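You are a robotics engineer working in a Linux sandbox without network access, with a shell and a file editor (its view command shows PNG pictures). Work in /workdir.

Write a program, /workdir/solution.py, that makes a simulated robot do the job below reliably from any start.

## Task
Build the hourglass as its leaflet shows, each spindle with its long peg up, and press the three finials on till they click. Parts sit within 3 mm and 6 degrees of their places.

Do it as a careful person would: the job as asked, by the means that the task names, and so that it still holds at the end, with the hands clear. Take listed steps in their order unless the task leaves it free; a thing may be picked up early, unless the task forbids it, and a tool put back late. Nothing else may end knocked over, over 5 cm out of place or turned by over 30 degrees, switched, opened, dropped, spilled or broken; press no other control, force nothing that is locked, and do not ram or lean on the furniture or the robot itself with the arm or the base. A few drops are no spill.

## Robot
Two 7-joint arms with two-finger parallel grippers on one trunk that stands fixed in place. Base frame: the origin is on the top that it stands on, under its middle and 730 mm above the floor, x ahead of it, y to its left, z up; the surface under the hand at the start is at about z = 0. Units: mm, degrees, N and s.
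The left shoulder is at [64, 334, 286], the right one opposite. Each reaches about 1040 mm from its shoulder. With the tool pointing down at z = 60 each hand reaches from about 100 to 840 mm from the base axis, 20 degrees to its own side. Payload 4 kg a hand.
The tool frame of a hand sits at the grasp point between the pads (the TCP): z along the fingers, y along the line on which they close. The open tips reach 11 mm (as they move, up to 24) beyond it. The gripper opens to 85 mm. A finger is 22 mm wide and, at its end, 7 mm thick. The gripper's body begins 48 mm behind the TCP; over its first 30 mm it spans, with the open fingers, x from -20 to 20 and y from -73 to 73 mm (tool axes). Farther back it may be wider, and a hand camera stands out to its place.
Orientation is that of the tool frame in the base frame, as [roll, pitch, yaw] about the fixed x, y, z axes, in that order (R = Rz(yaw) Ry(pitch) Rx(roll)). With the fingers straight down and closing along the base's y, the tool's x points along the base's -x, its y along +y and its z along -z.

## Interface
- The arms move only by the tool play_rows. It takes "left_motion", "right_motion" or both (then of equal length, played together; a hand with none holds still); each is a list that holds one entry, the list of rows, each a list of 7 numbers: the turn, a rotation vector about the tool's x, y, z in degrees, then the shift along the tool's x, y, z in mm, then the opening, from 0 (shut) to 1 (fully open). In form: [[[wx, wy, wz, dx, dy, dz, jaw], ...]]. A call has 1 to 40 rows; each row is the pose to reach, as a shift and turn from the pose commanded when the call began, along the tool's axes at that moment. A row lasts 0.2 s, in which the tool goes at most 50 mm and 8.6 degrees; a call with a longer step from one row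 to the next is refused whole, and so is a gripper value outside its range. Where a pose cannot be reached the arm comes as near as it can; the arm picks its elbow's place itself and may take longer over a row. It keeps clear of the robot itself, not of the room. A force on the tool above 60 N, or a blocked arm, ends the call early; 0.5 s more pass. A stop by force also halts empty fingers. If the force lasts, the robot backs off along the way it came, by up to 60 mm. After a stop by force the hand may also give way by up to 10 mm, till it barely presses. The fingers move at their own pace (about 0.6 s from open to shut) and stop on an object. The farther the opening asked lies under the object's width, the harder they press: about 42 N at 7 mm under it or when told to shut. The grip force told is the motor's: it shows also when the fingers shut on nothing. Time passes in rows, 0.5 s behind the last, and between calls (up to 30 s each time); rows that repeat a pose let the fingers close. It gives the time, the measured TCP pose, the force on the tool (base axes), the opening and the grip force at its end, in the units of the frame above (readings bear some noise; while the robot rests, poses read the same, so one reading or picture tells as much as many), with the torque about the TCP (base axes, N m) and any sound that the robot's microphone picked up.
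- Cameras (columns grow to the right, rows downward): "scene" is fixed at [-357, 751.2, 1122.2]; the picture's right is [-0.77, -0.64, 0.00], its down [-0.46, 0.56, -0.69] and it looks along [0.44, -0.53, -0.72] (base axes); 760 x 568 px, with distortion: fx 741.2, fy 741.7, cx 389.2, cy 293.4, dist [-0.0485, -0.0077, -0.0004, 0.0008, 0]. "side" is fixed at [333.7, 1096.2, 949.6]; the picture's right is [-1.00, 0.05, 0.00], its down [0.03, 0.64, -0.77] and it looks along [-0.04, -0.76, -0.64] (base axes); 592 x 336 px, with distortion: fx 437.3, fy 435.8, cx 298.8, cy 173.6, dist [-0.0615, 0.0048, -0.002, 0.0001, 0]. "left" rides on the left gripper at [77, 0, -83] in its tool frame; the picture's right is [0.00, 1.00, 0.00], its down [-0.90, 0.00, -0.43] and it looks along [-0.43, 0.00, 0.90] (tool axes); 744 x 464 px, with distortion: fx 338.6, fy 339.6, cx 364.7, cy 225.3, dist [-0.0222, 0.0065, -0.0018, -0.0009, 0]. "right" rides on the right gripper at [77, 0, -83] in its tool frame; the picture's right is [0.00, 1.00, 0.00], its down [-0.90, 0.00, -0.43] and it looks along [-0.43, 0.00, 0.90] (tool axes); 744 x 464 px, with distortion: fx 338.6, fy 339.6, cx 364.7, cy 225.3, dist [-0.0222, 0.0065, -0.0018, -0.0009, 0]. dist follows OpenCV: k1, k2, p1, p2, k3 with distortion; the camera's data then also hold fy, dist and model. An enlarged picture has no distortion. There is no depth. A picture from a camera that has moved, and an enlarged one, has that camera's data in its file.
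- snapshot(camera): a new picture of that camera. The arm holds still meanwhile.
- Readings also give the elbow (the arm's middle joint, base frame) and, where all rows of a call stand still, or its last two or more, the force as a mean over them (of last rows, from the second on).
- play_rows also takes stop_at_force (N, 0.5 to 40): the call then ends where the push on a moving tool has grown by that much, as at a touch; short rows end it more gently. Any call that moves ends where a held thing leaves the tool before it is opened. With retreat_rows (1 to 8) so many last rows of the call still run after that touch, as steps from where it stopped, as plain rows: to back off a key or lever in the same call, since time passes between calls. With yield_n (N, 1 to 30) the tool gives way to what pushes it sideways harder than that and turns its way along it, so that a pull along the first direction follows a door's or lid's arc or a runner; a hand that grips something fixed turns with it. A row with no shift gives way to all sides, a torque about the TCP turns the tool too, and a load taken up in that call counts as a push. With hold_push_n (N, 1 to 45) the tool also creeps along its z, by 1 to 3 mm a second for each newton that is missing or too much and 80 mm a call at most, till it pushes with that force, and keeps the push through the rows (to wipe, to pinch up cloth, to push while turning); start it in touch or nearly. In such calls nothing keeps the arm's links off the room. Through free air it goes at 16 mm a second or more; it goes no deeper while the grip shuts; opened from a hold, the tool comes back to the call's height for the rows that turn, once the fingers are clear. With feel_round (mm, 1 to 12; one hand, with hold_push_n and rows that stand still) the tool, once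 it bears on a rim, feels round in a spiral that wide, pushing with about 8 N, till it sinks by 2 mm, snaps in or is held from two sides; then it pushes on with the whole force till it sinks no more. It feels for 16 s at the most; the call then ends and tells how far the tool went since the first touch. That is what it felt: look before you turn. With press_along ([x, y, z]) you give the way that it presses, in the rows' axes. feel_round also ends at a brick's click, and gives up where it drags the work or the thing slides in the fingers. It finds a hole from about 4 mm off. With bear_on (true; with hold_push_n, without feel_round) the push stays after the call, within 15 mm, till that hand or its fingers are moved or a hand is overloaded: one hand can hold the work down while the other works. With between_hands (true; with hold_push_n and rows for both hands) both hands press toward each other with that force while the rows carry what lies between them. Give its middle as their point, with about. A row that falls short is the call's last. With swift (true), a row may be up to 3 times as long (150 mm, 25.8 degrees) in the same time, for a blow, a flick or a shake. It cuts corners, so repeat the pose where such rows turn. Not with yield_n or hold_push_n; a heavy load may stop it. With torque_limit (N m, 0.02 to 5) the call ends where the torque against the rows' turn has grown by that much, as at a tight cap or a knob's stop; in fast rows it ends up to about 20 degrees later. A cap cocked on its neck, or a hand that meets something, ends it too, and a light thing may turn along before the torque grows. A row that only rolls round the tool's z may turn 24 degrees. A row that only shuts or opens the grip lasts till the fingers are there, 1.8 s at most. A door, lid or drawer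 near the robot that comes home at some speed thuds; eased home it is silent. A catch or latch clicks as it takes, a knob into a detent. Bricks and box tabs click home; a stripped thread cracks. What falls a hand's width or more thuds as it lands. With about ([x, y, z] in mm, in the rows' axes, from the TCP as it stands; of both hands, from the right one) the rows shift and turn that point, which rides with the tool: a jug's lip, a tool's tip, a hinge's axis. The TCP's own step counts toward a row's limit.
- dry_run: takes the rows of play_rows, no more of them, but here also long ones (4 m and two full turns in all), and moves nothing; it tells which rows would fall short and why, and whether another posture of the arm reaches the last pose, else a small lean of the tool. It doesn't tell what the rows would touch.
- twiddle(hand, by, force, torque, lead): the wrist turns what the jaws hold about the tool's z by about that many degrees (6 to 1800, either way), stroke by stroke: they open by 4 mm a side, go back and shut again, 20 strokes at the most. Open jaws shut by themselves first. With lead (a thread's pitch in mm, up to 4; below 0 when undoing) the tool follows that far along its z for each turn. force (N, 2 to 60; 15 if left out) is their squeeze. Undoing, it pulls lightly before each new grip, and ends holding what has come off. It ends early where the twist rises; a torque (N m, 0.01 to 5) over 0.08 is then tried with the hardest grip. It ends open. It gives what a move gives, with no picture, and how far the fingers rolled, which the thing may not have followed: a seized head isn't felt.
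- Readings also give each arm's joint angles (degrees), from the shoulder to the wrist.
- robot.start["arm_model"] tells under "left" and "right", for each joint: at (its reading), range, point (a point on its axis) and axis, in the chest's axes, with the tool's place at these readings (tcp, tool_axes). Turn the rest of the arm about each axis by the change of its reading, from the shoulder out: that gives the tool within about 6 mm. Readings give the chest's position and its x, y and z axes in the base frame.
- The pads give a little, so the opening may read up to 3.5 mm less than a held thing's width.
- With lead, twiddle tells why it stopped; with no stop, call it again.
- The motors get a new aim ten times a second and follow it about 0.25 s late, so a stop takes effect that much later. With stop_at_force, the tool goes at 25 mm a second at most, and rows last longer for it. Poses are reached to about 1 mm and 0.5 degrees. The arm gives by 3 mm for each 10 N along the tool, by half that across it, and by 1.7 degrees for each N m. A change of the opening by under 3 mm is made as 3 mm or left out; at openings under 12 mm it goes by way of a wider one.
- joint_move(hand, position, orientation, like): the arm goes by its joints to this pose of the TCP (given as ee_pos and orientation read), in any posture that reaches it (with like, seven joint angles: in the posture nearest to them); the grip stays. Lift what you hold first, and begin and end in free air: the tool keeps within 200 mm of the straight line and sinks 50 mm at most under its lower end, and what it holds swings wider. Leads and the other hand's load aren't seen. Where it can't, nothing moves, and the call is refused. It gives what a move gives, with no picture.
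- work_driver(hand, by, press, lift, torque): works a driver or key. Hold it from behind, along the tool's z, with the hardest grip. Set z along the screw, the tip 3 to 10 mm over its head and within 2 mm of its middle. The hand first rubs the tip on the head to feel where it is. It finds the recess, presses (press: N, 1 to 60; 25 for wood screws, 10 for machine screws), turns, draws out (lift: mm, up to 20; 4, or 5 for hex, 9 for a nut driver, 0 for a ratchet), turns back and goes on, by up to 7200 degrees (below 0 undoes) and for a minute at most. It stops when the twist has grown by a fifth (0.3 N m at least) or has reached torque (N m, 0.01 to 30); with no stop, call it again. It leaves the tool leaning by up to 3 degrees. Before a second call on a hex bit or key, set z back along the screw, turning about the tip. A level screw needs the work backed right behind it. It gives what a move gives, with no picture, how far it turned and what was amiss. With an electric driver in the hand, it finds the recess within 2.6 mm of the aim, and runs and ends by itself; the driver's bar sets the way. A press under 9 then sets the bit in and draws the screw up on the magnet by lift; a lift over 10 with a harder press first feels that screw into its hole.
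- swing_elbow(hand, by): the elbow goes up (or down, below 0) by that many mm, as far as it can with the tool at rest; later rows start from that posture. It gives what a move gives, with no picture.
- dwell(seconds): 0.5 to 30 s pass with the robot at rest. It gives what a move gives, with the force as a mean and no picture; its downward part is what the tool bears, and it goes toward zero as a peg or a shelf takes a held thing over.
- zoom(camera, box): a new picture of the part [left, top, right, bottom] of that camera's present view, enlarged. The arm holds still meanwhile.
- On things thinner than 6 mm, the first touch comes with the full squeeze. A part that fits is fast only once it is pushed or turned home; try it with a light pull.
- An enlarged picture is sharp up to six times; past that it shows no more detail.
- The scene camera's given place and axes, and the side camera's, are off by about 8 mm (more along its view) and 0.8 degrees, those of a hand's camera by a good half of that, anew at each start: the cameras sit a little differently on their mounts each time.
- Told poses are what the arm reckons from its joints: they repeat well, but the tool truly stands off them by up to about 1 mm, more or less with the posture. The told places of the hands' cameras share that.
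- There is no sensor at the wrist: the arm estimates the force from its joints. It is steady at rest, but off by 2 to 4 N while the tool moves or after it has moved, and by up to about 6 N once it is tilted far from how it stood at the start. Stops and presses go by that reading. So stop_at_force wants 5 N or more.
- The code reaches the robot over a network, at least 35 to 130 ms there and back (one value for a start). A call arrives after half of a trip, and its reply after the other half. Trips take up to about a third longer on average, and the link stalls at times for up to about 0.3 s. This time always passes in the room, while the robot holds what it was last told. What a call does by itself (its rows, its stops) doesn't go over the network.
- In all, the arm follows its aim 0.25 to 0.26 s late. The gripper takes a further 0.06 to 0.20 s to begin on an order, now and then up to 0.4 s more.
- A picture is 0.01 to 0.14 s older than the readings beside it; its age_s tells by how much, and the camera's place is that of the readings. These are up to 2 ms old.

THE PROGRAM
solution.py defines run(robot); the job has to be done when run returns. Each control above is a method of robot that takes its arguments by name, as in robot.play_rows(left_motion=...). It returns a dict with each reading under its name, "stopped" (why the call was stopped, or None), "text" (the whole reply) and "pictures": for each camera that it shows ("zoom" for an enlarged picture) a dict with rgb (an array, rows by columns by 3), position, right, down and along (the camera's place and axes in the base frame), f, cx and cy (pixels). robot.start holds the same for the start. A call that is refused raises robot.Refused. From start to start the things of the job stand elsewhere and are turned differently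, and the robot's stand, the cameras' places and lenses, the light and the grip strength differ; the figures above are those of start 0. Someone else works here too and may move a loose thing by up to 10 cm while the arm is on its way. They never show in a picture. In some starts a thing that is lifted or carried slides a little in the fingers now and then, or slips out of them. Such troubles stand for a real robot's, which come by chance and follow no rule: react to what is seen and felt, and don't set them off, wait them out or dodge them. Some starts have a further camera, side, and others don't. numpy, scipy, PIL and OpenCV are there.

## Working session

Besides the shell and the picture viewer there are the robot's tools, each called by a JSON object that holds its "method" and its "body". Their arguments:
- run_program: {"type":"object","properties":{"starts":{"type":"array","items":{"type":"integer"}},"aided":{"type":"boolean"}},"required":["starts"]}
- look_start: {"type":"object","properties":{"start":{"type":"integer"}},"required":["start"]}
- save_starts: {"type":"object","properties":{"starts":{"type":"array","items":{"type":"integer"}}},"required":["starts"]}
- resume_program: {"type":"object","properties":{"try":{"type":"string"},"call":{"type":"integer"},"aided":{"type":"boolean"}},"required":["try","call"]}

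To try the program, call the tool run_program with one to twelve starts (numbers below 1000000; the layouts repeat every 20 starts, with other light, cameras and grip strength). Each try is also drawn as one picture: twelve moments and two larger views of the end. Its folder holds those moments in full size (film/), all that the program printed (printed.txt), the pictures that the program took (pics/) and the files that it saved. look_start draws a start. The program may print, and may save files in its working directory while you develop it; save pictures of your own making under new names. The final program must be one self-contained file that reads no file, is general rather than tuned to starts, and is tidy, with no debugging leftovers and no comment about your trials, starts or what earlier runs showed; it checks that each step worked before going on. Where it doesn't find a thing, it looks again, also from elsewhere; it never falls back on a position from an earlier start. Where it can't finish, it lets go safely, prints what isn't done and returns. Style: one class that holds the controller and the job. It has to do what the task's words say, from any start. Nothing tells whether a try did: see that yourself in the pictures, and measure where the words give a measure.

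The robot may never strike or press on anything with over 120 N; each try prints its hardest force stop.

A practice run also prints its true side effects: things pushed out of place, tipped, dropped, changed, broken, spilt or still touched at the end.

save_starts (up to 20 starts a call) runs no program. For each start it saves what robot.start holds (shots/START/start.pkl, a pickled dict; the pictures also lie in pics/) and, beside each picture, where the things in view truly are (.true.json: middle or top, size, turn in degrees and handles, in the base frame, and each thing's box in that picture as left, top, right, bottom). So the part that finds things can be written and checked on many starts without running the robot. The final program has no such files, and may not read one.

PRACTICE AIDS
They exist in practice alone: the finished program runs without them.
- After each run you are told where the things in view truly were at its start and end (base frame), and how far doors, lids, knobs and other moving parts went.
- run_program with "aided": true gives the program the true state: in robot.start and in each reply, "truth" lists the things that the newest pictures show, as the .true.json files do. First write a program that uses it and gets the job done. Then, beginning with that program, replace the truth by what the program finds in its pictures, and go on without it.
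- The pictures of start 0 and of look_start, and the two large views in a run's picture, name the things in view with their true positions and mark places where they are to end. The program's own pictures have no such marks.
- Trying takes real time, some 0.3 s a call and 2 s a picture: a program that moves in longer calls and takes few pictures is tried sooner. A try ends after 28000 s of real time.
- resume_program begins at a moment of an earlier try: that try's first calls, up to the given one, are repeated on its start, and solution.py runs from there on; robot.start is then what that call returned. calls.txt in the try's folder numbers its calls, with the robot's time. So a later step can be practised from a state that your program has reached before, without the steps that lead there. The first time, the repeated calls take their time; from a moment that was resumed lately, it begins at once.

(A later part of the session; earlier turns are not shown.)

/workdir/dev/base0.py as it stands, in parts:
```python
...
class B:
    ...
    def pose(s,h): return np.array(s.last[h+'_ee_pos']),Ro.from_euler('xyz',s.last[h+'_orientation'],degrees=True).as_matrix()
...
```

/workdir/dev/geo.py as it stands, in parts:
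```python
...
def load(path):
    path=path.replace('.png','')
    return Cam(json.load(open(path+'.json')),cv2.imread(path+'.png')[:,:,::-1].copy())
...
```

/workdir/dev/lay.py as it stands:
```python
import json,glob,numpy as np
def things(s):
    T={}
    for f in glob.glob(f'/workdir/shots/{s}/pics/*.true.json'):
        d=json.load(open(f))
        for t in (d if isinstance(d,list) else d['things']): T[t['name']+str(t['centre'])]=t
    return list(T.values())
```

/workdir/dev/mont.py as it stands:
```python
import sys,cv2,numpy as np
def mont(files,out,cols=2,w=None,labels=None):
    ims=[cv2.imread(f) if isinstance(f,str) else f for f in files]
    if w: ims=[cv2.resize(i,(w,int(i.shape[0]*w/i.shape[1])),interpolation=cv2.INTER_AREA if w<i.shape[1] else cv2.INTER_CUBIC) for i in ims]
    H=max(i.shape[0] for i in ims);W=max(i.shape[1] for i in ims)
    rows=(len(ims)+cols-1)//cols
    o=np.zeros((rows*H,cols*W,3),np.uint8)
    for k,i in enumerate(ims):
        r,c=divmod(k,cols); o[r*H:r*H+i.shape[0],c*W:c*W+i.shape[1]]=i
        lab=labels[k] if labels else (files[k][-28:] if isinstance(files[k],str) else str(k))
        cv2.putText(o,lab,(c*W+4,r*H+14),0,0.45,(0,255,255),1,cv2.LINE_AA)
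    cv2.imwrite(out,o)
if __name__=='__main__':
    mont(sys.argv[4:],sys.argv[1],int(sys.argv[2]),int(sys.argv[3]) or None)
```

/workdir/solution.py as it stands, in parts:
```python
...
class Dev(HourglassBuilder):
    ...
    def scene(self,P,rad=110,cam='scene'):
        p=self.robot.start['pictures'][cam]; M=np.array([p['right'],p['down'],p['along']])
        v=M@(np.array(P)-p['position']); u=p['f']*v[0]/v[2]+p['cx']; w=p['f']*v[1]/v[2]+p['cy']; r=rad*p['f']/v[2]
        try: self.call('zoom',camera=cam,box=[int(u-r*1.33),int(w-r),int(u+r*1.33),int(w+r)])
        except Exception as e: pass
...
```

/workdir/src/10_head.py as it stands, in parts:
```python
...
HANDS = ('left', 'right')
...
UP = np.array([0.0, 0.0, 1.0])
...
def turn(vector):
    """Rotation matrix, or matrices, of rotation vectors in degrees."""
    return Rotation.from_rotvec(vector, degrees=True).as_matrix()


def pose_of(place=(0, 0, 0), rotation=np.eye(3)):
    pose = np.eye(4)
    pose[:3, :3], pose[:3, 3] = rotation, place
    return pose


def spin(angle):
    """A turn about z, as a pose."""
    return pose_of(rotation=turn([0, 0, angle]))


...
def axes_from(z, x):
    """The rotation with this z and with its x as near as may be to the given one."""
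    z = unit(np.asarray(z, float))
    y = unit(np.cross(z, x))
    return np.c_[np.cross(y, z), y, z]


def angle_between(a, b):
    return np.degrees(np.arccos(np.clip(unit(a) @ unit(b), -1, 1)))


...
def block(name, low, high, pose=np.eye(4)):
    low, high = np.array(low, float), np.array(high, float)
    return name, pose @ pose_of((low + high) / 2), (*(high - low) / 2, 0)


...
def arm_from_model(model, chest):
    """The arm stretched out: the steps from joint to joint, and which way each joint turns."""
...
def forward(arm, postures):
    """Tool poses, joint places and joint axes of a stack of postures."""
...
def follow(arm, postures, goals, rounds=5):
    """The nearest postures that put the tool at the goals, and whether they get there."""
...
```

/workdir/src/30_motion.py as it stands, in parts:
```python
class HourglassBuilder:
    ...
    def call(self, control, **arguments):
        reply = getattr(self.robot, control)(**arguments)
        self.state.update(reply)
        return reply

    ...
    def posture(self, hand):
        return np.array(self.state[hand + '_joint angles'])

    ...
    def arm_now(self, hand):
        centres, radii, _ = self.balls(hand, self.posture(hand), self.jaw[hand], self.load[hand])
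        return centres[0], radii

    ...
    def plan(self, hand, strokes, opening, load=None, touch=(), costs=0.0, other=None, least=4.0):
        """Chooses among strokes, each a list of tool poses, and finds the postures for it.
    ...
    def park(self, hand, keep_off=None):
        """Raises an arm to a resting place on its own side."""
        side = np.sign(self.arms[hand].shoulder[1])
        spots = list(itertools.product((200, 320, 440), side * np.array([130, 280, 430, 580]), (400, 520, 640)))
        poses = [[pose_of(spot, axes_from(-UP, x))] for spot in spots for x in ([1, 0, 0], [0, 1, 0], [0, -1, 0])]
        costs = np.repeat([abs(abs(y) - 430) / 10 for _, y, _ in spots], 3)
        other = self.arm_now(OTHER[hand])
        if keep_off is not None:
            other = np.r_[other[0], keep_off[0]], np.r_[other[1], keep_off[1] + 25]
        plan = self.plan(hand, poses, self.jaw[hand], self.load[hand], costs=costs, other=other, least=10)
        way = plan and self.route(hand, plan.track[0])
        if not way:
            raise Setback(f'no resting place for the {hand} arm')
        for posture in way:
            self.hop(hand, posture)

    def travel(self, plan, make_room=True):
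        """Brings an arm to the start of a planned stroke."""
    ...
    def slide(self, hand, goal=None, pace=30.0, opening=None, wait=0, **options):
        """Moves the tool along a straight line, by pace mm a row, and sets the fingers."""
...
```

View /workdir/v/a.png

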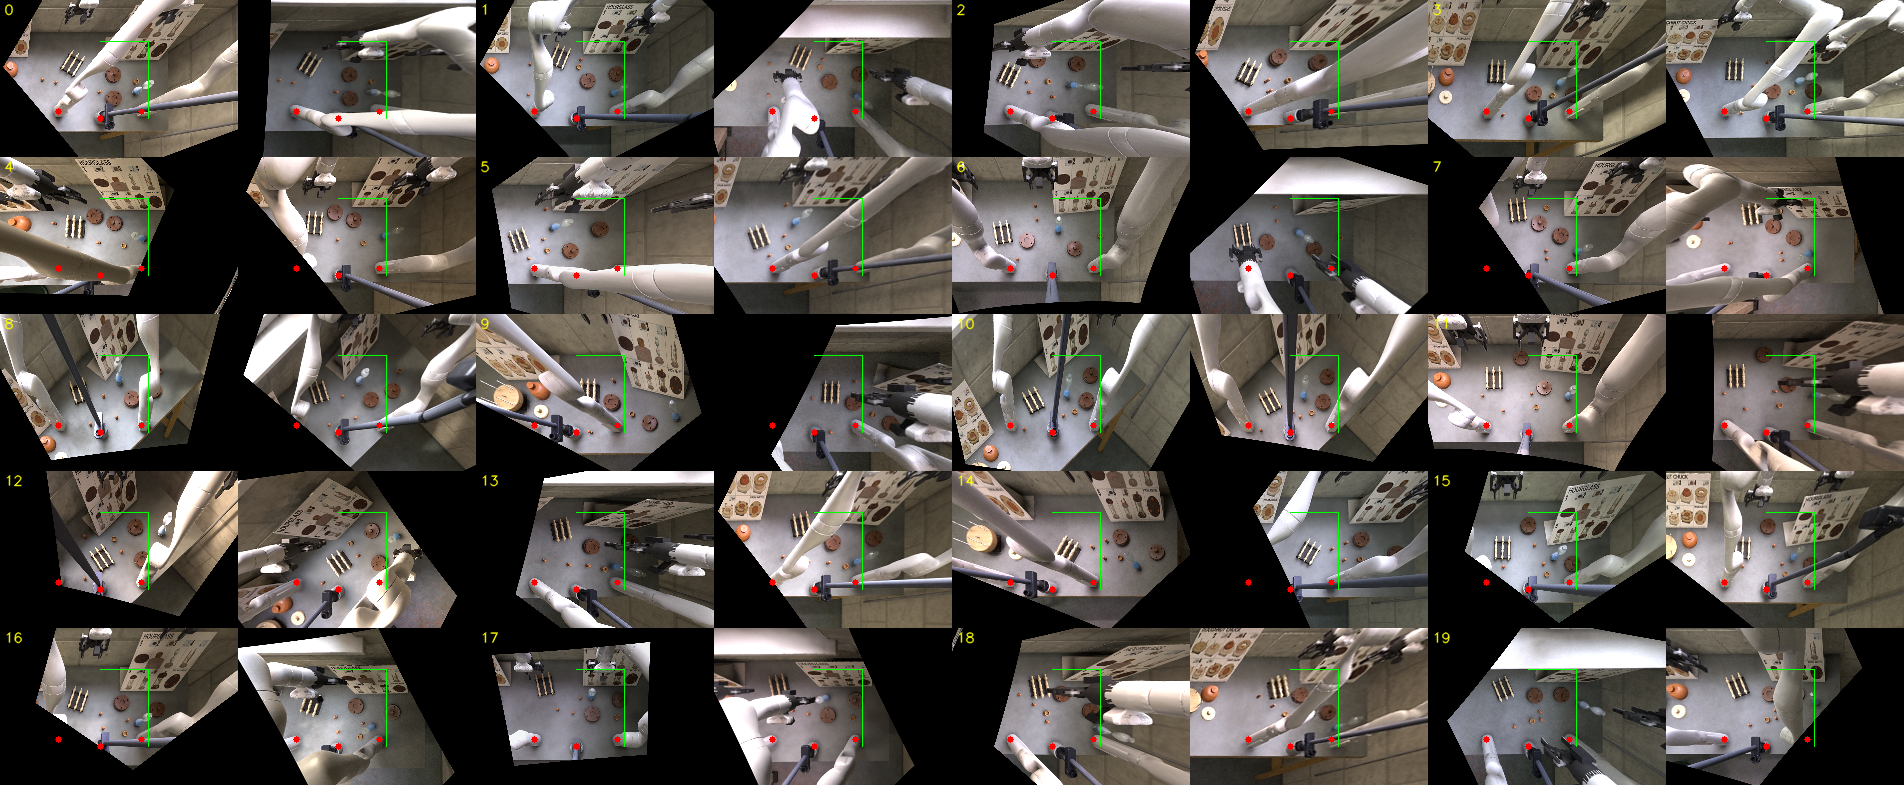

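```bash
cd /workdir; cat > dev/coll1.py <<'E'

import pickle,time,sys,traceback
np.set_printoptions(precision=2,suppress=True,linewidth=170)
MOUNT=pose_of([77,0,-83],np.array([[0,1,0],[-.9026,0,-.4305],[-.4305,0,.9026]]).T)
class Dev(HourglassBuilder):
    def shot(self,hand,tag,box=None):
        r=self.call('zoom',camera=hand,box=box) if box else self.call('snapshot',camera=hand)
        p=dict(r['pictures']['zoom' if box else hand]); p['tag']=tag; p['hand']=hand; p['tool']=self.tool(hand)
        p['q']={h:self.posture(h) for h in HANDS}; p['truth']=r.get('truth'); p['jaw']=dict(self.jaw)
        self.views.append(p)
    def hull(self):
        balls=[self.arm_now(h) for h in HANDS]
        c=np.concatenate([b[0] for b in balls]+[[a.shoulder for a in self.arms.values()]]); r=np.r_[balls[0][1],balls[1][1],64,64]
        return [block('wall',[(c@turn([0,0,a])[:,0]+r).max()+25,-3000,0],[4000,3000,2000],spin(a)) for a in range(-135,76,15)]
    def view_plan(self,hand,target,tag):
        strokes=[];costs=[]
        for eye in itertools.product((120,200,280,360),range(-600,601,100),(480,560)):
            d=np.array(target)-eye
            tilt=angle_between(d,-UP)
            if tilt>50: continue
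            for roll in range(0,360,45):
                cam=pose_of(eye,axes_from(d,[0,1,0]))@spin(roll)
                tool=cam@np.linalg.inv(MOUNT)
                strokes.append([tool,tool@pose_of([0,50,0])]); costs.append(abs(tilt-15)*2+angle_between(tool[:3,2],-UP)/3)
        return self.plan(hand,strokes,85,costs=np.array(costs),least=5) if strokes else None
    def job(self):
        self.views=[]
        walls=self.hull()
        for h in HANDS:
            self.shot(h,'start')
            g=self.aim[h].copy(); g[2,3]=max(g[2,3]+40,340); g[:2,3]*=0.93
            self.slide(h,g)
            self.shot(h,'risen')
        self.room=walls+[block('clutter',[330,-3000,0],[3000,3000,290])]
        for hand,T in (('left',(500,250,0)),('left',(150,150,0)),('right',(500,-150,0)),('right',(150,-150,0)),('right',(350,-600,0))):
            t=time.time(); p=self.view_plan(hand,T,'')
            print(hand,T,p and (p.cost,p.poses[0][:3,3],p.track[0]),time.time()-t)
            if not p: continue
            try: self.travel(p)
            except Setback as e: print(e); continue
            self.shot(hand,f'a{T}'); self.slide(hand,p.poses[1],wait=1); self.shot(hand,f'b{T}')
def run(robot):
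    t=time.time(); out=sys.stdout; sys.stdout=open('log.txt','w'); d=Dev(robot)
    try: d.job(); m='ok'
    except Exception as e: traceback.print_exc(file=sys.stdout); m=repr(e)
    pickle.dump(d.views,open('views.pkl','wb'))
    sys.stdout.close(); sys.stdout=out; print(m,'real',round(time.time()-t))
E
cat src/10_head.py src/30_motion.py dev/coll1.py > solution.py
cat > dev/fake.py <<'E'
"""A kinematic stand-in for the robot: no pictures, no contact."""
import pickle,numpy as np,sys
from scipy.spatial.transform import Rotation
class Fake:
    class Refused(Exception): pass
    def __init__(s,S,start):
        s.S=S; s.start=pickle.load(open(f'/workdir/shots/{start}/start.pkl','rb')); s.st=dict(s.start); s.n=0
        s.arms={h:S.arm_from_model(s.start['arm_model'][h],np.array(s.start['chest position'])) for h in S.HANDS}
    def rep(s):
        s.n+=1; return dict(s.st,stopped=None,text='')
    def set(s,h,q):
        T=s.S.forward(s.arms[h],q)[0][0]
        s.st[h+'_joint angles']=list(q); s.st[h+'_ee_pos']=T[:3,3].tolist(); s.st[h+'_orientation']=Rotation.from_matrix(T[:3,:3]).as_euler('xyz',degrees=True).tolist()
    def joint_move(s,hand,position,orientation,like): s.set(hand,np.array(like)); return s.rep()
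    def play_rows(s,**a):
        for h in s.S.HANDS:
            if h+'_motion' in a:
                q=np.array([s.st[h+'_joint angles']]); T0=s.S.forward(s.arms[h],q)[0][0]
                for row in a[h+'_motion'][0]:
                    q,ok=s.S.follow(s.arms[h],q,(T0@s.S.pose_of(row[3:6],s.S.turn(row[:3])))[None])
                s.set(h,q[0]); s.st[h+'_width']=row[6]*85
        return s.rep()
    def snapshot(s,camera): return s.rep()
    def dwell(s,seconds): return s.rep()
    def zoom(s,camera,box): return dict(s.rep(),pictures={'zoom':s.start['pictures'][camera]})
E
python - <<'E'
import sys; sys.path[:0]=['.','dev']
import solution as S; from fake import Fake
for s in (2,5,8,9,10,12):
    print('--',s); S.Dev(Fake(S,s)).job()
E
```

```text
-- 2
left (500, 250, 0) (np.float64(24.755952510266937), array([409.98, 346.08, 393.91]), array([  -2.72,    6.04,   -1.74,   84.18,    2.05,   91.22, -131.63])) 1.7321836948394775
left (150, 150, 0) (np.float64(18.88177006023756), array([229.47, 165.43, 384.77]), array([ 55.08,  -4.99,  -0.8 ,  98.31,   9.27,  95.2 , -99.98])) 1.094942569732666
no resting place for the right arm
right (500, -150, 0) (np.float64(48.8383960568988), array([311.75,  27.35, 479.18]), array([66.1 ,  8.4 , -1.94, 69.7 , 18.91, 90.64, 24.66])) 1.3266780376434326
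right (150, -150, 0) (np.float64(25.61720243910684), array([155.72, -32.07, 380.86]), array([ 91.34,   9.46,   0.25,  87.98,  19.7 ,  98.92, -86.05])) 0.9740138053894043
right (350, -600, 0) (np.float64(112.2979983406914), array([ 268.3 , -153.79,  461.07]), array([122.26,  33.32,  75.32,  88.2 ,  28.45, 106.67, -81.15])) 1.4902474880218506
-- 5
left (500, 250, 0) (np.float64(24.84789579970103), array([385.4 , 242.97, 458.38]), array([ -5.74,  -7.68,  -0.46,  90.98, -21.89,  85.03,  97.5 ])) 1.3491411209106445
left (150, 150, 0) (np.float64(15.516589904792184), array([229.47, 134.57, 384.77]), array([  8.4 , -16.73, -20.35, 105.87, -15.28,  81.54,  17.04])) 1.1336772441864014
no resting place for the right arm
right (500, -150, 0) (np.float64(48.30495008060328), array([311.75,  27.35, 479.18]), array([66.16,  8.41, -1.94, 69.68, 18.92, 90.67, 24.61])) 1.2930445671081543
right (150, -150, 0) (np.float64(25.611381680085273), array([155.72, -32.07, 380.86]), array([ 91.4 ,   9.48,   0.25,  87.95,  19.69,  98.96, -86.1 ])) 0.9530489444732666
right (350, -600, 0) (np.float64(112.438311226911), array([ 268.3 , -153.79,  461.07]), array([122.29,  33.32,  75.29,  88.16,  28.45, 106.74, -81.18])) 1.4179353713989258
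-- 8
left (500, 250, 0) (np.float64(26.64134936952636), array([409.98, 153.92, 393.91]), array([ 24.01,  11.  ,  -0.87,  78.21,  -2.13,  91.35, 107.73])) 1.2406318187713623
left (150, 150, 0) (np.float64(18.205991126946632), array([191.49,  60.48, 464.67]), array([  4.58,  -6.74, -40.12,  83.19, -15.54,  97.76,  42.2 ])) 1.0322213172912598
right (500, -150, 0) (np.float64(17.42969140218843), array([ 412.36, -165.49,  385.74]), array([  77.8 ,   27.21,   76.38,   76.21,  -14.36,   99.17, -140.34])) 1.9607300758361816
right (150, -150, 0) (np.float64(22.233460584469533), array([228.22, -87.05, 380.15]), array([120.84,  20.87,  76.26,  86.84,  -0.82, 101.49, -84.09])) 1.4106388092041016
right (350, -600, 0) (np.float64(35.54945596121353), array([ 357.98, -404.54,  446.89]), array([ 99.41,  20.49, 100.66,  95.91,  25.06,  87.56, -88.73])) 1.3020169734954834
-- 9
left (500, 250, 0) (np.float64(60.62924841615495), array([307.95, -16.47, 488.86]), array([ 71.67,  12.5 ,   2.58,  62.86,  21.52, 100.61,  24.71])) 1.979004144668579
left (150, 150, 0) (np.float64(21.793941373958933), array([228.22,  87.05, 380.15]), array([  67.12,   11.13,   -0.83,   85.21,   12.62,  103.65, -108.08])) 1.4303743839263916
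right (500, -150, 0) (np.float64(23.836309071936505), array([ 385.4 , -157.03,  458.38]), array([  49.99,    9.22,    2.98,   73.78,   24.02,  102.29, -135.49])) 1.871220588684082
no resting place for the left arm
right (150, -150, 0) (np.float64(31.549002039869613), array([149.82, -54.97, 385.62]), array([ 57.17,   0.25,  -0.9 ,  93.62, -12.66,  92.59,  74.38])) 1.3939085006713867
no resting place for the left arm
right (350, -600, 0) (np.float64(41.37485540158913), array([ 327.83, -441.19,  386.01]), array([  60.61,   34.68,  105.33,   92.51,   -6.04,   94.96, -140.35])) 1.45375657081604
no resting place for the left arm
-- 10
left (500, 250, 0) (np.float64(37.15191737715093), array([383.31, 159.86, 466.77]), array([-25.13,  -5.49, -42.  ,  83.47, -10.07,  84.03,  73.67])) 1.8850123882293701
left (150, 150, 0) (np.float64(11.568004302002187), array([229.47, 134.57, 384.77]), array([-20.54, -21.52, -35.63, 105.48, -23.59,  86.47,  30.75])) 1.5276446342468262
right (500, -150, 0) (np.float64(15.823507834289682), array([ 412.36, -134.51,  385.74]), array([-30.24,  38.19, -97.56,  81.1 ,  31.03,  91.84,  74.81])) 1.855783462524414
right (150, -150, 0) (np.float64(15.3616894118372), array([191.49, -60.48, 464.67]), array([ -20.05,   28.56, -119.19,   82.89,   21.8 ,   99.02,   -4.46])) 1.2339367866516113
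right (350, -600, 0) (np.float64(42.99765330562252), array([ 251.67, -494.84,  459.39]), array([ -68.77,  -18.55,  -38.14,   95.07,   14.03,   89.32, -108.04])) 1.377305269241333
-- 12
left (500, 250, 0) (np.float64(58.81567802144468), array([351.29,  42.95, 455.61]), array([ 75.8 ,  13.36,   0.06,  80.84,  44.02,  98.26, -71.57])) 1.8893649578094482
left (150, 150, 0) (np.float64(20.643088286983243), array([228.22,  87.05, 380.15]), array([  67.13,   11.15,   -0.83,   85.18,   12.62,  103.66, -108.09])) 1.243830680847168
right (500, -150, 0) (np.float64(24.632337011217928), array([ 385.4 , -157.03,  458.38]), array([  49.98,    9.21,    2.99,   73.77,   24.03,  102.3 , -135.47])) 2.0166828632354736
no resting place for the left arm
right (150, -150, 0) (np.float64(28.704058091524324), array([ 219.3 , -110.81,  385.05]), array([ -28.55,   16.59, -114.49,   97.84,   25.76,   93.88,  -84.79])) 1.4629111289978027
no resting place for the left arm
right (350, -600, 0) (np.float64(27.13994230004324), array([ 328.69, -521.82,  380.14]), array([  36.71,   24.54,   86.89,   87.22,   -4.25,   94.39, -133.12])) 1.452807903289795
no resting place for the left arm
```

```bash
cd /workdir; python - <<'E'
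import re
s=open('src/30_motion.py').read()
s=s.replace("itertools.product((200, 320, 440), side * np.array([130, 280, 430, 580]), (400, 520, 640))","itertools.product((150, 240, 330, 440), side * np.array([100, 200, 300, 430, 580]), (400, 520, 640))")
open('src/30_motion.py','w').write(s)
s=open('dev/coll1.py').read()
s=s.replace("(('left',(500,250,0)),('left',(150,150,0)),('right',(500,-150,0)),('right',(150,-150,0)),('right',(350,-600,0)))","(('right',(500,-150,0)),('right',(150,-150,0)),('right',(350,-600,0)),('left',(500,300,0)),('left',(150,200,0)))")
s=s.replace("if tilt>50","if tilt>50 or tilt>25 and abs(target[1])<400 and target[0]<300")
open('dev/coll1.py','w').write(s)
E
cat src/10_head.py src/30_motion.py dev/coll1.py > solution.py
python - <<'E' 2>&1 | cut -c1-60 | grep -v '^left\|^right'
import sys; sys.path[:0]=['.','dev']
import solution as S; from fake import Fake
for s in (2,5,8,9,10,12,6,16):
    print('--',s); S.Dev(Fake(S,s)).job()
E
```

```text
-- 2
-- 5
-- 8
-- 9
no resting place for the left arm
no resting place for the left arm
no resting place for the left arm
no clear way for the left arm
no clear way for the left arm
-- 10
-- 12
no resting place for the left arm
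no resting place for the left arm
-- 6
-- 16
no clear way for the right arm
```

{"method": "run_program", "body": {"starts": [2,5,6,8,9,10,12,16,14,3,11,15], "aided": true}}

```text
start 2: the program ran to its end; ended at 51 s after 28 calls; force stops 0; side effects: none; picture: runs/009_start2/film.png
truly, at the start (base frame, mm): hourglass foot middle [465.0, 116.0, 11.0], turned 78.0 degrees; cork seat middle [291.0, 25.0, 7.0], turned -13.0 degrees; sand glass middle [262.0, -147.0, 72.0], turned 74.0 degrees; knobbed hourglass top middle [431.0, -211.0, 16.0], turned 104.0 degrees; turned spindle middle [369.0, 387.0, 21.0], turned -116.0 degrees; turned spindle middle [348.0, 342.0, 21.0], turned -116.0 degrees; turned spindle middle [326.0, 297.0, 21.0], turned -116.0 degrees; acorn finial middle [207.0, 174.0, 13.0], turned 89.0 degrees; acorn finial middle [288.0, 193.0, 13.0], turned -153.0 degrees; acorn finial middle [168.0, -12.0, 13.0], turned 103.0 degrees; turned bowl middle [435.0, 720.0, 28.0], turned -90.0 degrees; chuck leaflet middle [634.0, 790.0, 133.0], turned -90.0 degrees; spindle cradle middle [341.0, 346.0, 9.0], turned -116.0 degrees; hourglass leaflet middle [634.0, -210.0, 133.0], turned -90.0 degrees
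truly, at the end (base frame, mm): hourglass foot middle [465.0, 116.0, 11.0], turned 78.0 degrees; cork seat middle [291.0, 25.0, 7.0], turned -13.0 degrees; sand glass middle [262.0, -147.0, 72.0], turned 74.0 degrees; knobbed hourglass top middle [431.0, -211.0, 16.0], turned 104.0 degrees; turned spindle middle [369.0, 387.0, 21.0], turned -116.0 degrees; turned spindle middle [348.0, 342.0, 21.0], turned -116.0 degrees; turned spindle middle [326.0, 297.0, 21.0], turned -116.0 degrees; acorn finial middle [207.0, 174.0, 13.0], turned 89.0 degrees; acorn finial middle [288.0, 193.0, 13.0], turned -153.0 degrees; acorn finial middle [168.0, -12.0, 13.0], turned 103.0 degrees; spindle cradle middle [341.0, 346.0, 9.0], turned -116.0 degrees
ok real 85

start 5: the program ran to its end; ended at 51 s after 27 calls; force stops 0; side effects: none; picture: runs/009_start5/film.png
truly, at the start (base frame, mm): hourglass foot middle [387.0, -165.0, 11.0], turned 80.0 degrees; cork seat middle [215.0, 245.0, 7.0], turned 141.0 degrees; sand glass middle [398.0, 205.0, 72.0], turned -160.0 degrees; knobbed hourglass top middle [213.0, 61.0, 16.0], turned -45.0 degrees; turned spindle middle [280.0, 520.0, 21.0], turned -70.0 degrees; turned spindle middle [297.0, 474.0, 21.0], turned -70.0 degrees; turned spindle middle [314.0, 427.0, 21.0], turned -70.0 degrees; acorn finial middle [150.0, 390.0, 13.0], turned 72.0 degrees; acorn finial middle [546.0, 261.0, 13.0], turned 43.0 degrees; acorn finial middle [303.0, 276.0, 13.0], turned -47.0 degrees; spindle cradle middle [290.0, 471.0, 9.0], turned -70.0 degrees; hourglass leaflet middle [633.0, -5.0, 133.0], turned -90.0 degrees
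truly, at the end (base frame, mm): hourglass foot middle [387.0, -165.0, 11.0], turned 80.0 degrees; cork seat middle [215.0, 245.0, 7.0], turned 141.0 degrees; sand glass middle [398.0, 205.0, 72.0], turned -160.0 degrees; knobbed hourglass top middle [213.0, 61.0, 16.0], turned -45.0 degrees; turned spindle middle [280.0, 520.0, 21.0], turned -70.0 degrees; turned spindle middle [297.0, 474.0, 21.0], turned -70.0 degrees; turned spindle middle [314.0, 427.0, 21.0], turned -70.0 degrees; acorn finial middle [150.0, 390.0, 13.0], turned 72.0 degrees; acorn finial middle [546.0, 261.0, 13.0], turned 43.0 degrees; acorn finial middle [303.0, 276.0, 13.0], turned -47.0 degrees
ok real 92

start 6: the program ran to its end; ended at 54 s after 27 calls; force stops 0; side effects: none; picture: runs/009_start6/film.png
truly, at the start (base frame, mm): hourglass foot middle [266.0, 196.0, 11.0], turned 27.0 degrees; cork seat middle [304.0, -381.0, 7.0], turned 133.0 degrees; sand glass middle [350.0, -48.0, 72.0], turned 164.0 degrees; knobbed hourglass top middle [205.0, -180.0, 16.0], turned -94.0 degrees; turned spindle middle [318.0, 438.0, 21.0], turned -81.0 degrees; turned spindle middle [326.0, 388.0, 21.0], turned -81.0 degrees; turned spindle middle [334.0, 339.0, 21.0], turned -81.0 degrees; acorn finial middle [539.0, 129.0, 13.0], turned 157.0 degrees; acorn finial middle [432.0, 117.0, 13.0], turned 107.0 degrees; acorn finial middle [123.0, 272.0, 13.0], turned -169.0 degrees; spindle cradle middle [318.0, 387.0, 9.0], turned -81.0 degrees; hourglass leaflet middle [590.0, -221.0, 133.0], turned -85.0 degrees; turned bowl middle [435.0, 770.0, 28.0], turned -90.0 degrees
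truly, at the end (base frame, mm): hourglass foot middle [266.0, 196.0, 11.0], turned 27.0 degrees; cork seat middle [304.0, -381.0, 7.0], turned 133.0 degrees; sand glass middle [350.0, -48.0, 72.0], turned 164.0 degrees; knobbed hourglass top middle [205.0, -180.0, 16.0], turned -94.0 degrees; turned spindle middle [318.0, 438.0, 21.0], turned -81.0 degrees; turned spindle middle [326.0, 388.0, 21.0], turned -81.0 degrees; turned spindle middle [334.0, 339.0, 21.0], turned -81.0 degrees; acorn finial middle [539.0, 129.0, 13.0], turned 157.0 degrees; acorn finial middle [432.0, 117.0, 13.0], turned 107.0 degrees; acorn finial middle [123.0, 272.0, 13.0], turned -169.0 degrees
ok real 89

start 8: the program ran to its end; ended at 34 s after 27 calls; force stops 0; side effects: none; picture: runs/009_start8/film.png
truly, at the start (base frame, mm): hourglass foot middle [260.0, -236.0, 11.0], turned 67.0 degrees; cork seat middle [487.0, -458.0, 7.0], turned 135.0 degrees; sand glass middle [399.0, -136.0, 72.0], turned 99.0 degrees; knobbed hourglass top middle [333.0, -409.0, 16.0], turned 127.0 degrees; turned spindle middle [303.0, 222.0, 21.0], turned -72.0 degrees; turned spindle middle [318.0, 174.0, 21.0], turned -72.0 degrees; turned spindle middle [333.0, 126.0, 21.0], turned -72.0 degrees; acorn finial middle [284.0, -13.0, 13.0], turned -178.0 degrees; acorn finial middle [116.0, -117.0, 13.0], turned 88.0 degrees; acorn finial middle [60.0, 89.0, 13.0], turned -65.0 degrees; hourglass leaflet middle [637.0, -81.0, 133.0], turned -38.0 degrees; spindle cradle middle [310.0, 172.0, 9.0], turned -72.0 degrees
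truly, at the end (base frame, mm): hourglass foot middle [260.0, -236.0, 11.0], turned 67.0 degrees; cork seat middle [487.0, -458.0, 7.0], turned 135.0 degrees; sand glass middle [399.0, -136.0, 72.0], turned 99.0 degrees; knobbed hourglass top middle [333.0, -409.0, 16.0], turned 127.0 degrees; turned spindle middle [303.0, 222.0, 21.0], turned -72.0 degrees; turned spindle middle [318.0, 174.0, 21.0], turned -72.0 degrees; turned spindle middle [333.0, 126.0, 21.0], turned -72.0 degrees; acorn finial middle [284.0, -13.0, 13.0], turned -178.0 degrees; acorn finial middle [116.0, -117.0, 13.0], turned 88.0 degrees; acorn finial middle [60.0, 89.0, 13.0], turned -65.0 degrees
ok real 69

start 9: the program ran to its end; ended at 3 s after 6 calls; force stops 0; side effects: none; picture: runs/009_start9/film.png
truly, at the start (base frame, mm): hourglass foot middle [241.0, -299.0, 11.0], turned -95.0 degrees; cork seat middle [147.0, -456.0, 7.0], turned -61.0 degrees; sand glass middle [114.0, -805.0, 72.0], turned 55.0 degrees; knobbed hourglass top middle [78.0, -594.0, 16.0], turned 105.0 degrees; turned spindle middle [330.0, -73.0, 21.0], turned -92.0 degrees; turned spindle middle [328.0, -123.0, 21.0], turned -92.0 degrees; turned spindle middle [326.0, -173.0, 21.0], turned -92.0 degrees; acorn finial middle [412.0, -312.0, 13.0], turned 5.0 degrees; acorn finial middle [10.0, -124.0, 13.0], turned -152.0 degrees; acorn finial middle [278.0, 22.0, 13.0], turned 45.0 degrees; hourglass leaflet middle [411.0, -684.0, 133.0], turned -104.0 degrees; spindle cradle middle [321.0, -122.0, 9.0], turned -92.0 degrees
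truly, at the end (base frame, mm): hourglass foot middle [241.0, -299.0, 11.0], turned -95.0 degrees; cork seat middle [147.0, -456.0, 7.0], turned -61.0 degrees; sand glass middle [114.0, -805.0, 72.0], turned 55.0 degrees; knobbed hourglass top middle [78.0, -594.0, 16.0], turned 105.0 degrees; turned spindle middle [330.0, -73.0, 21.0], turned -92.0 degrees; turned spindle middle [328.0, -123.0, 21.0], turned -92.0 degrees; turned spindle middle [326.0, -173.0, 21.0], turned -92.0 degrees; acorn finial middle [412.0, -312.0, 13.0], turned 5.0 degrees; acorn finial middle [10.0, -124.0, 13.0], turned -152.0 degrees; acorn finial middle [278.0, 22.0, 13.0], turned 45.0 degrees; hourglass leaflet middle [411.0, -684.0, 133.0], turned -104.0 degrees; spindle cradle middle [321.0, -122.0, 9.0], turned -92.0 degrees
ok real 48

start 10: the program ran to its end; ended at 44 s after 29 calls; force stops 0; side effects: none; picture: runs/009_start10/film.png
truly, at the start (base frame, mm): hourglass foot middle [243.0, -263.0, 11.0], turned -167.0 degrees; cork seat middle [161.0, -172.0, 7.0], turned -51.0 degrees; sand glass middle [282.0, -107.0, 72.0], turned -175.0 degrees; knobbed hourglass top middle [451.0, -299.0, 16.0], turned 32.0 degrees; turned spindle middle [223.0, 201.0, 21.0], turned -62.0 degrees; turned spindle middle [246.0, 156.0, 21.0], turned -62.0 degrees; turned spindle middle [269.0, 112.0, 21.0], turned -62.0 degrees; acorn finial middle [164.0, -27.0, 13.0], turned 103.0 degrees; acorn finial middle [127.0, -81.0, 13.0], turned 75.0 degrees; acorn finial middle [23.0, 231.0, 13.0], turned 50.0 degrees; hourglass leaflet middle [648.0, -69.0, 133.0], turned -49.0 degrees
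truly, at the end (base frame, mm): hourglass foot middle [243.0, -263.0, 11.0], turned -167.0 degrees; cork seat middle [161.0, -172.0, 7.0], turned -51.0 degrees; sand glass middle [282.0, -107.0, 72.0], turned -175.0 degrees; knobbed hourglass top middle [451.0, -299.0, 16.0], turned 32.0 degrees; turned spindle middle [223.0, 201.0, 21.0], turned -62.0 degrees; turned spindle middle [246.0, 156.0, 21.0], turned -62.0 degrees; turned spindle middle [269.0, 112.0, 21.0], turned -62.0 degrees; acorn finial middle [164.0, -27.0, 13.0], turned 103.0 degrees; acorn finial middle [127.0, -81.0, 13.0], turned 75.0 degrees; acorn finial middle [23.0, 231.0, 13.0], turned 50.0 degrees
truly, parts that move: window handle turns from 0 (shut) to 90 (open) degrees: 0 at the start, 0 to 0 on the way, 0 at the end
ok real 83

start 12: the program ran to its end; ended at 54 s after 20 calls; force stops 0; side effects: none; picture: runs/009_start12/film.png
truly, at the start (base frame, mm): hourglass foot middle [228.0, -325.0, 11.0], turned 150.0 degrees; cork seat middle [383.0, -101.0, 7.0], turned 18.0 degrees; sand glass middle [438.0, -464.0, 72.0], turned 100.0 degrees; knobbed hourglass top middle [481.0, -267.0, 16.0], turned -88.0 degrees; turned spindle middle [204.0, 30.0, 21.0], turned -55.0 degrees; turned spindle middle [232.0, -11.0, 21.0], turned -55.0 degrees; turned spindle middle [261.0, -52.0, 21.0], turned -55.0 degrees; acorn finial middle [395.0, 124.0, 13.0], turned -82.0 degrees; acorn finial middle [70.0, 119.0, 13.0], turned 66.0 degrees; acorn finial middle [284.0, -161.0, 13.0], turned -121.0 degrees; hourglass leaflet middle [622.0, -61.0, 133.0], turned -45.0 degrees; spindle cradle middle [226.0, -15.0, 9.0], turned -55.0 degrees
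truly, at the end (base frame, mm): hourglass foot middle [228.0, -325.0, 11.0], turned 150.0 degrees; cork seat middle [383.0, -101.0, 7.0], turned 18.0 degrees; sand glass middle [438.0, -464.0, 72.0], turned 100.0 degrees; knobbed hourglass top middle [481.0, -267.0, 16.0], turned -88.0 degrees; turned spindle middle [204.0, 30.0, 21.0], turned -55.0 degrees; turned spindle middle [232.0, -11.0, 21.0], turned -55.0 degrees; turned spindle middle [261.0, -52.0, 21.0], turned -55.0 degrees; acorn finial middle [395.0, 124.0, 13.0], turned -82.0 degrees; acorn finial middle [70.0, 119.0, 13.0], turned 66.0 degrees; acorn finial middle [284.0, -161.0, 13.0], turned -121.0 degrees; spindle cradle middle [226.0, -15.0, 9.0], turned -55.0 degrees
ok real 85

start 16: the program ran to its end; ended at 35 s after 23 calls; force stops 0; side effects: none; picture: runs/009_start16/film.png
truly, at the start (base frame, mm): hourglass foot middle [340.0, -161.0, 11.0], turned -159.0 degrees; cork seat middle [97.0, -190.0, 7.0], turned 28.0 degrees; sand glass middle [177.0, -287.0, 72.0], turned -127.0 degrees; knobbed hourglass top middle [289.0, -446.0, 16.0], turned 9.0 degrees; turned spindle middle [380.0, 231.0, 21.0], turned -109.0 degrees; turned spindle middle [364.0, 184.0, 21.0], turned -109.0 degrees; turned spindle middle [348.0, 137.0, 21.0], turned -109.0 degrees; acorn finial middle [140.0, -19.0, 13.0], turned 164.0 degrees; acorn finial middle [253.0, 2.0, 13.0], turned 128.0 degrees; acorn finial middle [204.0, -212.0, 13.0], turned -88.0 degrees; hourglass leaflet middle [534.0, -360.0, 133.0], turned -90.0 degrees; spindle cradle middle [357.0, 186.0, 9.0], turned -109.0 degrees
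truly, at the end (base frame, mm): hourglass foot middle [340.0, -161.0, 11.0], turned -159.0 degrees; cork seat middle [97.0, -190.0, 7.0], turned 28.0 degrees; sand glass middle [177.0, -287.0, 72.0], turned -127.0 degrees; knobbed hourglass top middle [289.0, -446.0, 16.0], turned 9.0 degrees; turned spindle middle [380.0, 231.0, 21.0], turned -109.0 degrees; turned spindle middle [364.0, 184.0, 21.0], turned -109.0 degrees; turned spindle middle [348.0, 137.0, 21.0], turned -109.0 degrees; acorn finial middle [140.0, -19.0, 13.0], turned 164.0 degrees; acorn finial middle [253.0, 2.0, 13.0], turned 128.0 degrees; acorn finial middle [204.0, -212.0, 13.0], turned -88.0 degrees; hourglass leaflet middle [534.0, -360.0, 133.0], turned -90.0 degrees
ok real 81

start 14: the program ran to its end; ended at 37 s after 20 calls; force stops 0; side effects: none; picture: runs/009_start14/film.png
truly, at the start (base frame, mm): hourglass foot middle [395.0, -559.0, 11.0], turned -69.0 degrees; cork seat middle [240.0, -552.0, 7.0], turned 156.0 degrees; sand glass middle [166.0, -688.0, 72.0], turned -49.0 degrees; knobbed hourglass top middle [284.0, -841.0, 16.0], turned -154.0 degrees; turned spindle middle [322.0, -105.0, 21.0], turned -121.0 degrees; turned spindle middle [296.0, -148.0, 21.0], turned -121.0 degrees; turned spindle middle [271.0, -191.0, 21.0], turned -121.0 degrees; acorn finial middle [235.0, -429.0, 13.0], turned -163.0 degrees; acorn finial middle [322.0, -333.0, 13.0], turned 66.0 degrees; acorn finial middle [369.0, -444.0, 13.0], turned -112.0 degrees; hourglass leaflet middle [628.0, -684.0, 133.0], turned -89.0 degrees; spindle cradle middle [290.0, -145.0, 9.0], turned -121.0 degrees; turned bowl middle [435.0, 270.0, 28.0], turned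 -90.0 degrees
truly, at the end (base frame, mm): hourglass foot middle [395.0, -559.0, 11.0], turned -69.0 degrees; cork seat middle [240.0, -552.0, 7.0], turned 156.0 degrees; sand glass middle [166.0, -688.0, 72.0], turned -49.0 degrees; knobbed hourglass top middle [284.0, -841.0, 16.0], turned -154.0 degrees; turned spindle middle [322.0, -105.0, 21.0], turned -121.0 degrees; turned spindle middle [296.0, -148.0, 21.0], turned -121.0 degrees; turned spindle middle [271.0, -191.0, 21.0], turned -121.0 degrees; acorn finial middle [235.0, -429.0, 13.0], turned -163.0 degrees; acorn finial middle [322.0, -333.0, 13.0], turned 66.0 degrees; acorn finial middle [369.0, -444.0, 13.0], turned -112.0 degrees; hourglass leaflet middle [628.0, -684.0, 133.0], turned -89.0 degrees
ok real 73

start 3: the program ran to its end; ended at 48 s after 28 calls; force stops 0; side effects: none; picture: runs/009_start3/film.png
truly, at the start (base frame, mm): hourglass foot middle [205.0, -24.0, 11.0], turned 137.0 degrees; cork seat middle [197.0, -178.0, 7.0], turned 154.0 degrees; sand glass middle [279.0, -215.0, 72.0], turned 57.0 degrees; knobbed hourglass top middle [207.0, -350.0, 16.0], turned -99.0 degrees; turned spindle middle [380.0, 317.0, 21.0], turned -93.0 degrees; turned spindle middle [377.0, 267.0, 21.0], turned -93.0 degrees; turned spindle middle [375.0, 217.0, 21.0], turned -93.0 degrees; acorn finial middle [437.0, 7.0, 13.0], turned 75.0 degrees; acorn finial middle [36.0, 217.0, 13.0], turned -124.0 degrees; acorn finial middle [251.0, 123.0, 13.0], turned 38.0 degrees; chuck leaflet middle [534.0, 740.0, 133.0], turned -90.0 degrees; hourglass leaflet middle [521.0, -269.0, 133.0], turned -90.0 degrees; turned bowl middle [335.0, 670.0, 28.0], turned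 -90.0 degrees; spindle cradle middle [370.0, 268.0, 9.0], turned -93.0 degrees
truly, at the end (base frame, mm): hourglass foot middle [205.0, -24.0, 11.0], turned 137.0 degrees; cork seat middle [197.0, -178.0, 7.0], turned 154.0 degrees; sand glass middle [279.0, -215.0, 72.0], turned 57.0 degrees; knobbed hourglass top middle [207.0, -350.0, 16.0], turned -99.0 degrees; turned spindle middle [380.0, 317.0, 21.0], turned -93.0 degrees; turned spindle middle [377.0, 267.0, 21.0], turned -93.0 degrees; turned spindle middle [375.0, 217.0, 21.0], turned -93.0 degrees; acorn finial middle [437.0, 7.0, 13.0], turned 75.0 degrees; acorn finial middle [36.0, 217.0, 13.0], turned -124.0 degrees; acorn finial middle [251.0, 123.0, 13.0], turned 38.0 degrees; spindle cradle middle [370.0, 268.0, 9.0], turned -93.0 degrees
ok real 78

start 11: the program ran to its end; ended at 42 s after 28 calls; force stops 0; side effects: none; picture: runs/009_start11/film.png
truly, at the start (base frame, mm): hourglass foot middle [612.0, 44.0, 11.0], turned 143.0 degrees; cork seat middle [219.0, -76.0, 7.0], turned 61.0 degrees; sand glass middle [300.0, -325.0, 72.0], turned -11.0 degrees; knobbed hourglass top middle [377.0, -140.0, 16.0], turned -8.0 degrees; turned spindle middle [447.0, 309.0, 21.0], turned -88.0 degrees; turned spindle middle [448.0, 259.0, 21.0], turned -88.0 degrees; turned spindle middle [449.0, 209.0, 21.0], turned -88.0 degrees; acorn finial middle [328.0, -39.0, 13.0], turned 51.0 degrees; acorn finial middle [313.0, 352.0, 13.0], turned -94.0 degrees; acorn finial middle [193.0, 187.0, 13.0], turned -20.0 degrees; spindle cradle middle [440.0, 259.0, 9.0], turned -88.0 degrees
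truly, at the end (base frame, mm): hourglass foot middle [612.0, 44.0, 11.0], turned 143.0 degrees; cork seat middle [219.0, -76.0, 7.0], turned 61.0 degrees; sand glass middle [300.0, -325.0, 72.0], turned -11.0 degrees; knobbed hourglass top middle [377.0, -140.0, 16.0], turned -8.0 degrees; turned spindle middle [447.0, 309.0, 21.0], turned -88.0 degrees; turned spindle middle [448.0, 259.0, 21.0], turned -88.0 degrees; turned spindle middle [449.0, 209.0, 21.0], turned -88.0 degrees; acorn finial middle [328.0, -39.0, 13.0], turned 51.0 degrees; acorn finial middle [313.0, 352.0, 13.0], turned -94.0 degrees; acorn finial middle [193.0, 187.0, 13.0], turned -20.0 degrees
ok real 71

start 15: the program ran to its end; ended at 42 s after 23 calls; force stops 0; side effects: none; picture: runs/009_start15/film.png
truly, at the start (base frame, mm): hourglass foot middle [493.0, -1.0, 11.0], turned 69.0 degrees; cork seat middle [116.0, -144.0, 7.0], turned 31.0 degrees; sand glass middle [243.0, -197.0, 72.0], turned -143.0 degrees; knobbed hourglass top middle [196.0, -348.0, 16.0], turned -164.0 degrees; turned spindle middle [318.0, 251.0, 21.0], turned -92.0 degrees; turned spindle middle [316.0, 201.0, 21.0], turned -92.0 degrees; turned spindle middle [314.0, 151.0, 21.0], turned -92.0 degrees; acorn finial middle [177.0, 195.0, 13.0], turned -126.0 degrees; acorn finial middle [197.0, -119.0, 13.0], turned 29.0 degrees; acorn finial middle [342.0, -51.0, 13.0], turned -86.0 degrees; hourglass leaflet middle [469.0, -347.0, 133.0], turned -81.0 degrees; spindle cradle middle [308.0, 201.0, 9.0], turned -92.0 degrees
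truly, at the end (base frame, mm): hourglass foot middle [493.0, -1.0, 11.0], turned 69.0 degrees; cork seat middle [116.0, -144.0, 7.0], turned 31.0 degrees; sand glass middle [243.0, -197.0, 72.0], turned -143.0 degrees; knobbed hourglass top middle [196.0, -348.0, 16.0], turned -164.0 degrees; turned spindle middle [318.0, 251.0, 21.0], turned -92.0 degrees; turned spindle middle [316.0, 201.0, 21.0], turned -92.0 degrees; turned spindle middle [314.0, 151.0, 21.0], turned -92.0 degrees; acorn finial middle [177.0, 195.0, 13.0], turned -126.0 degrees; acorn finial middle [197.0, -119.0, 13.0], turned 29.0 degrees; acorn finial middle [342.0, -51.0, 13.0], turned -86.0 degrees; hourglass leaflet middle [469.0, -347.0, 133.0], turned -81.0 degrees; spindle cradle middle [308.0, 201.0, 9.0], turned -92.0 degrees
ok real 89
```

```bash
cd /workdir; cat > dev/st1.py <<'E'
import sys; sys.path[:0]=['.','dev']
import pickle,cv2,numpy as np,time
from mont import mont
from lay import things
from types import SimpleNamespace
def view_of(p):
    K=np.array([[p['f'],0,p['cx']],[0,p.get('fy',p['f']),p['cy']],[0,0,1]])
    R=np.array([p['right'],p['down'],p['along']]).T; u,_,v=np.linalg.svd(R)
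    T=np.eye(4); T[:3,:3]=u@v; T[:3,3]=p['position']
    return SimpleNamespace(rgb=cv2.undistort(np.asarray(p['rgb']),K,np.array(p.get('dist',[0]*5),float)),K=K,pose=T,raw=p)
def stereo(a,b):
    def flat(v):
        g=np.log(v.rgb.astype(np.float32).mean(2)+8)
        g=cv2.GaussianBlur(g,(0,0),1.0)
        return g-cv2.GaussianBlur(g,(0,0),5)
    A,B=flat(a),flat(b)
    h,w=A.shape; A=A[::2,::2]; half=np.diag([2,2,1.])
    rel=np.linalg.inv(b.pose)@a.pose
    inv=np.linspace(1/1600,1/130,110)
    box=lambda x:cv2.GaussianBlur(x,(0,0),3.)
    aa=box(A*A); S=[]
    for q in inv:
        H=b.K@(rel[:3,:3]+np.outer(rel[:3,3],[0,0,q]))@np.linalg.inv(a.K)@half
        W=cv2.warpPerspective(B,H,A.shape[::-1],flags=cv2.INTER_LINEAR|cv2.WARP_INVERSE_MAP)
        S.append(box(A*W)/np.sqrt(aa*box(W*W)+1e-12))
    S=np.array(S); k=S.argmax(0).clip(1,len(inv)-2)
    s0,s1,s2=(np.take_along_axis(S,k[None]+d,0)[0] for d in(-1,0,1))
    far=np.where(np.abs(np.arange(len(inv))[:,None,None]-k)>3,S,-1).max(0)
    sub=k+np.clip((s0-s2)/(2*(s0+s2-2*s1)-1e-9),-1,1)
    good=(s1>0.8)&(1-far>3*(1-s1)+.05)
    v,u=np.nonzero(good); d=1/np.interp(sub[good],np.arange(len(inv)),inv)
    P=(np.c_[2*u,2*v,np.ones(len(u))]@np.linalg.inv(a.K).T)*d[:,None]
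    return P@a.pose[:3,:3].T+a.pose[:3,3],good,(u,v)
if __name__=='__main__':
    ims=[]
    for s in map(int,sys.argv[1:]):
        V=[view_of(p) for p in pickle.load(open(f'runs/009_start{s}/views.pkl','rb'))]
        C=[];t=time.time()
        for a,b in zip(V[::2],V[1::2]):
            P,good,(u,v)=stereo(a,b); C.append(P)
            im=a.rgb[::2,::2,::-1].copy(); im[v,u]=cv2.applyColorMap(np.clip(P[:,2]*.6+20,0,255).astype(np.uint8)[:,None],cv2.COLORMAP_JET)[:,0]
            if len(ims)%5<4 and a.raw['tag'][0]=='a' : ims.append(im)
        print(s,time.time()-t,len(C))
        C=np.concatenate(C); C=C[np.argsort(C[:,2])]
        im=np.zeros((232,372,3),np.uint8); u=((-C[:,1]+900)/5.5).astype(int); v=((-C[:,0]+1000)/5.5).astype(int); ok=(u>=0)&(u<372)&(v>=0)&(v<232)
        im[v[ok],u[ok]]=cv2.applyColorMap(np.clip(C[ok,2]*.6+20,0,255).astype(np.uint8)[:,None],cv2.COLORMAP_JET)[:,0]
        while len(ims)%5<4: ims.append(im*0)
        ims.append(im)
    mont(ims,'v/a.png',5)
E
python dev/st1.py 2 8 16 10 6
```

```text
2 6.324482679367065 7
8 7.399077415466309 7
16 4.9386937618255615 6
10 3.9333550930023193 7
6 3.8388736248016357 7
```

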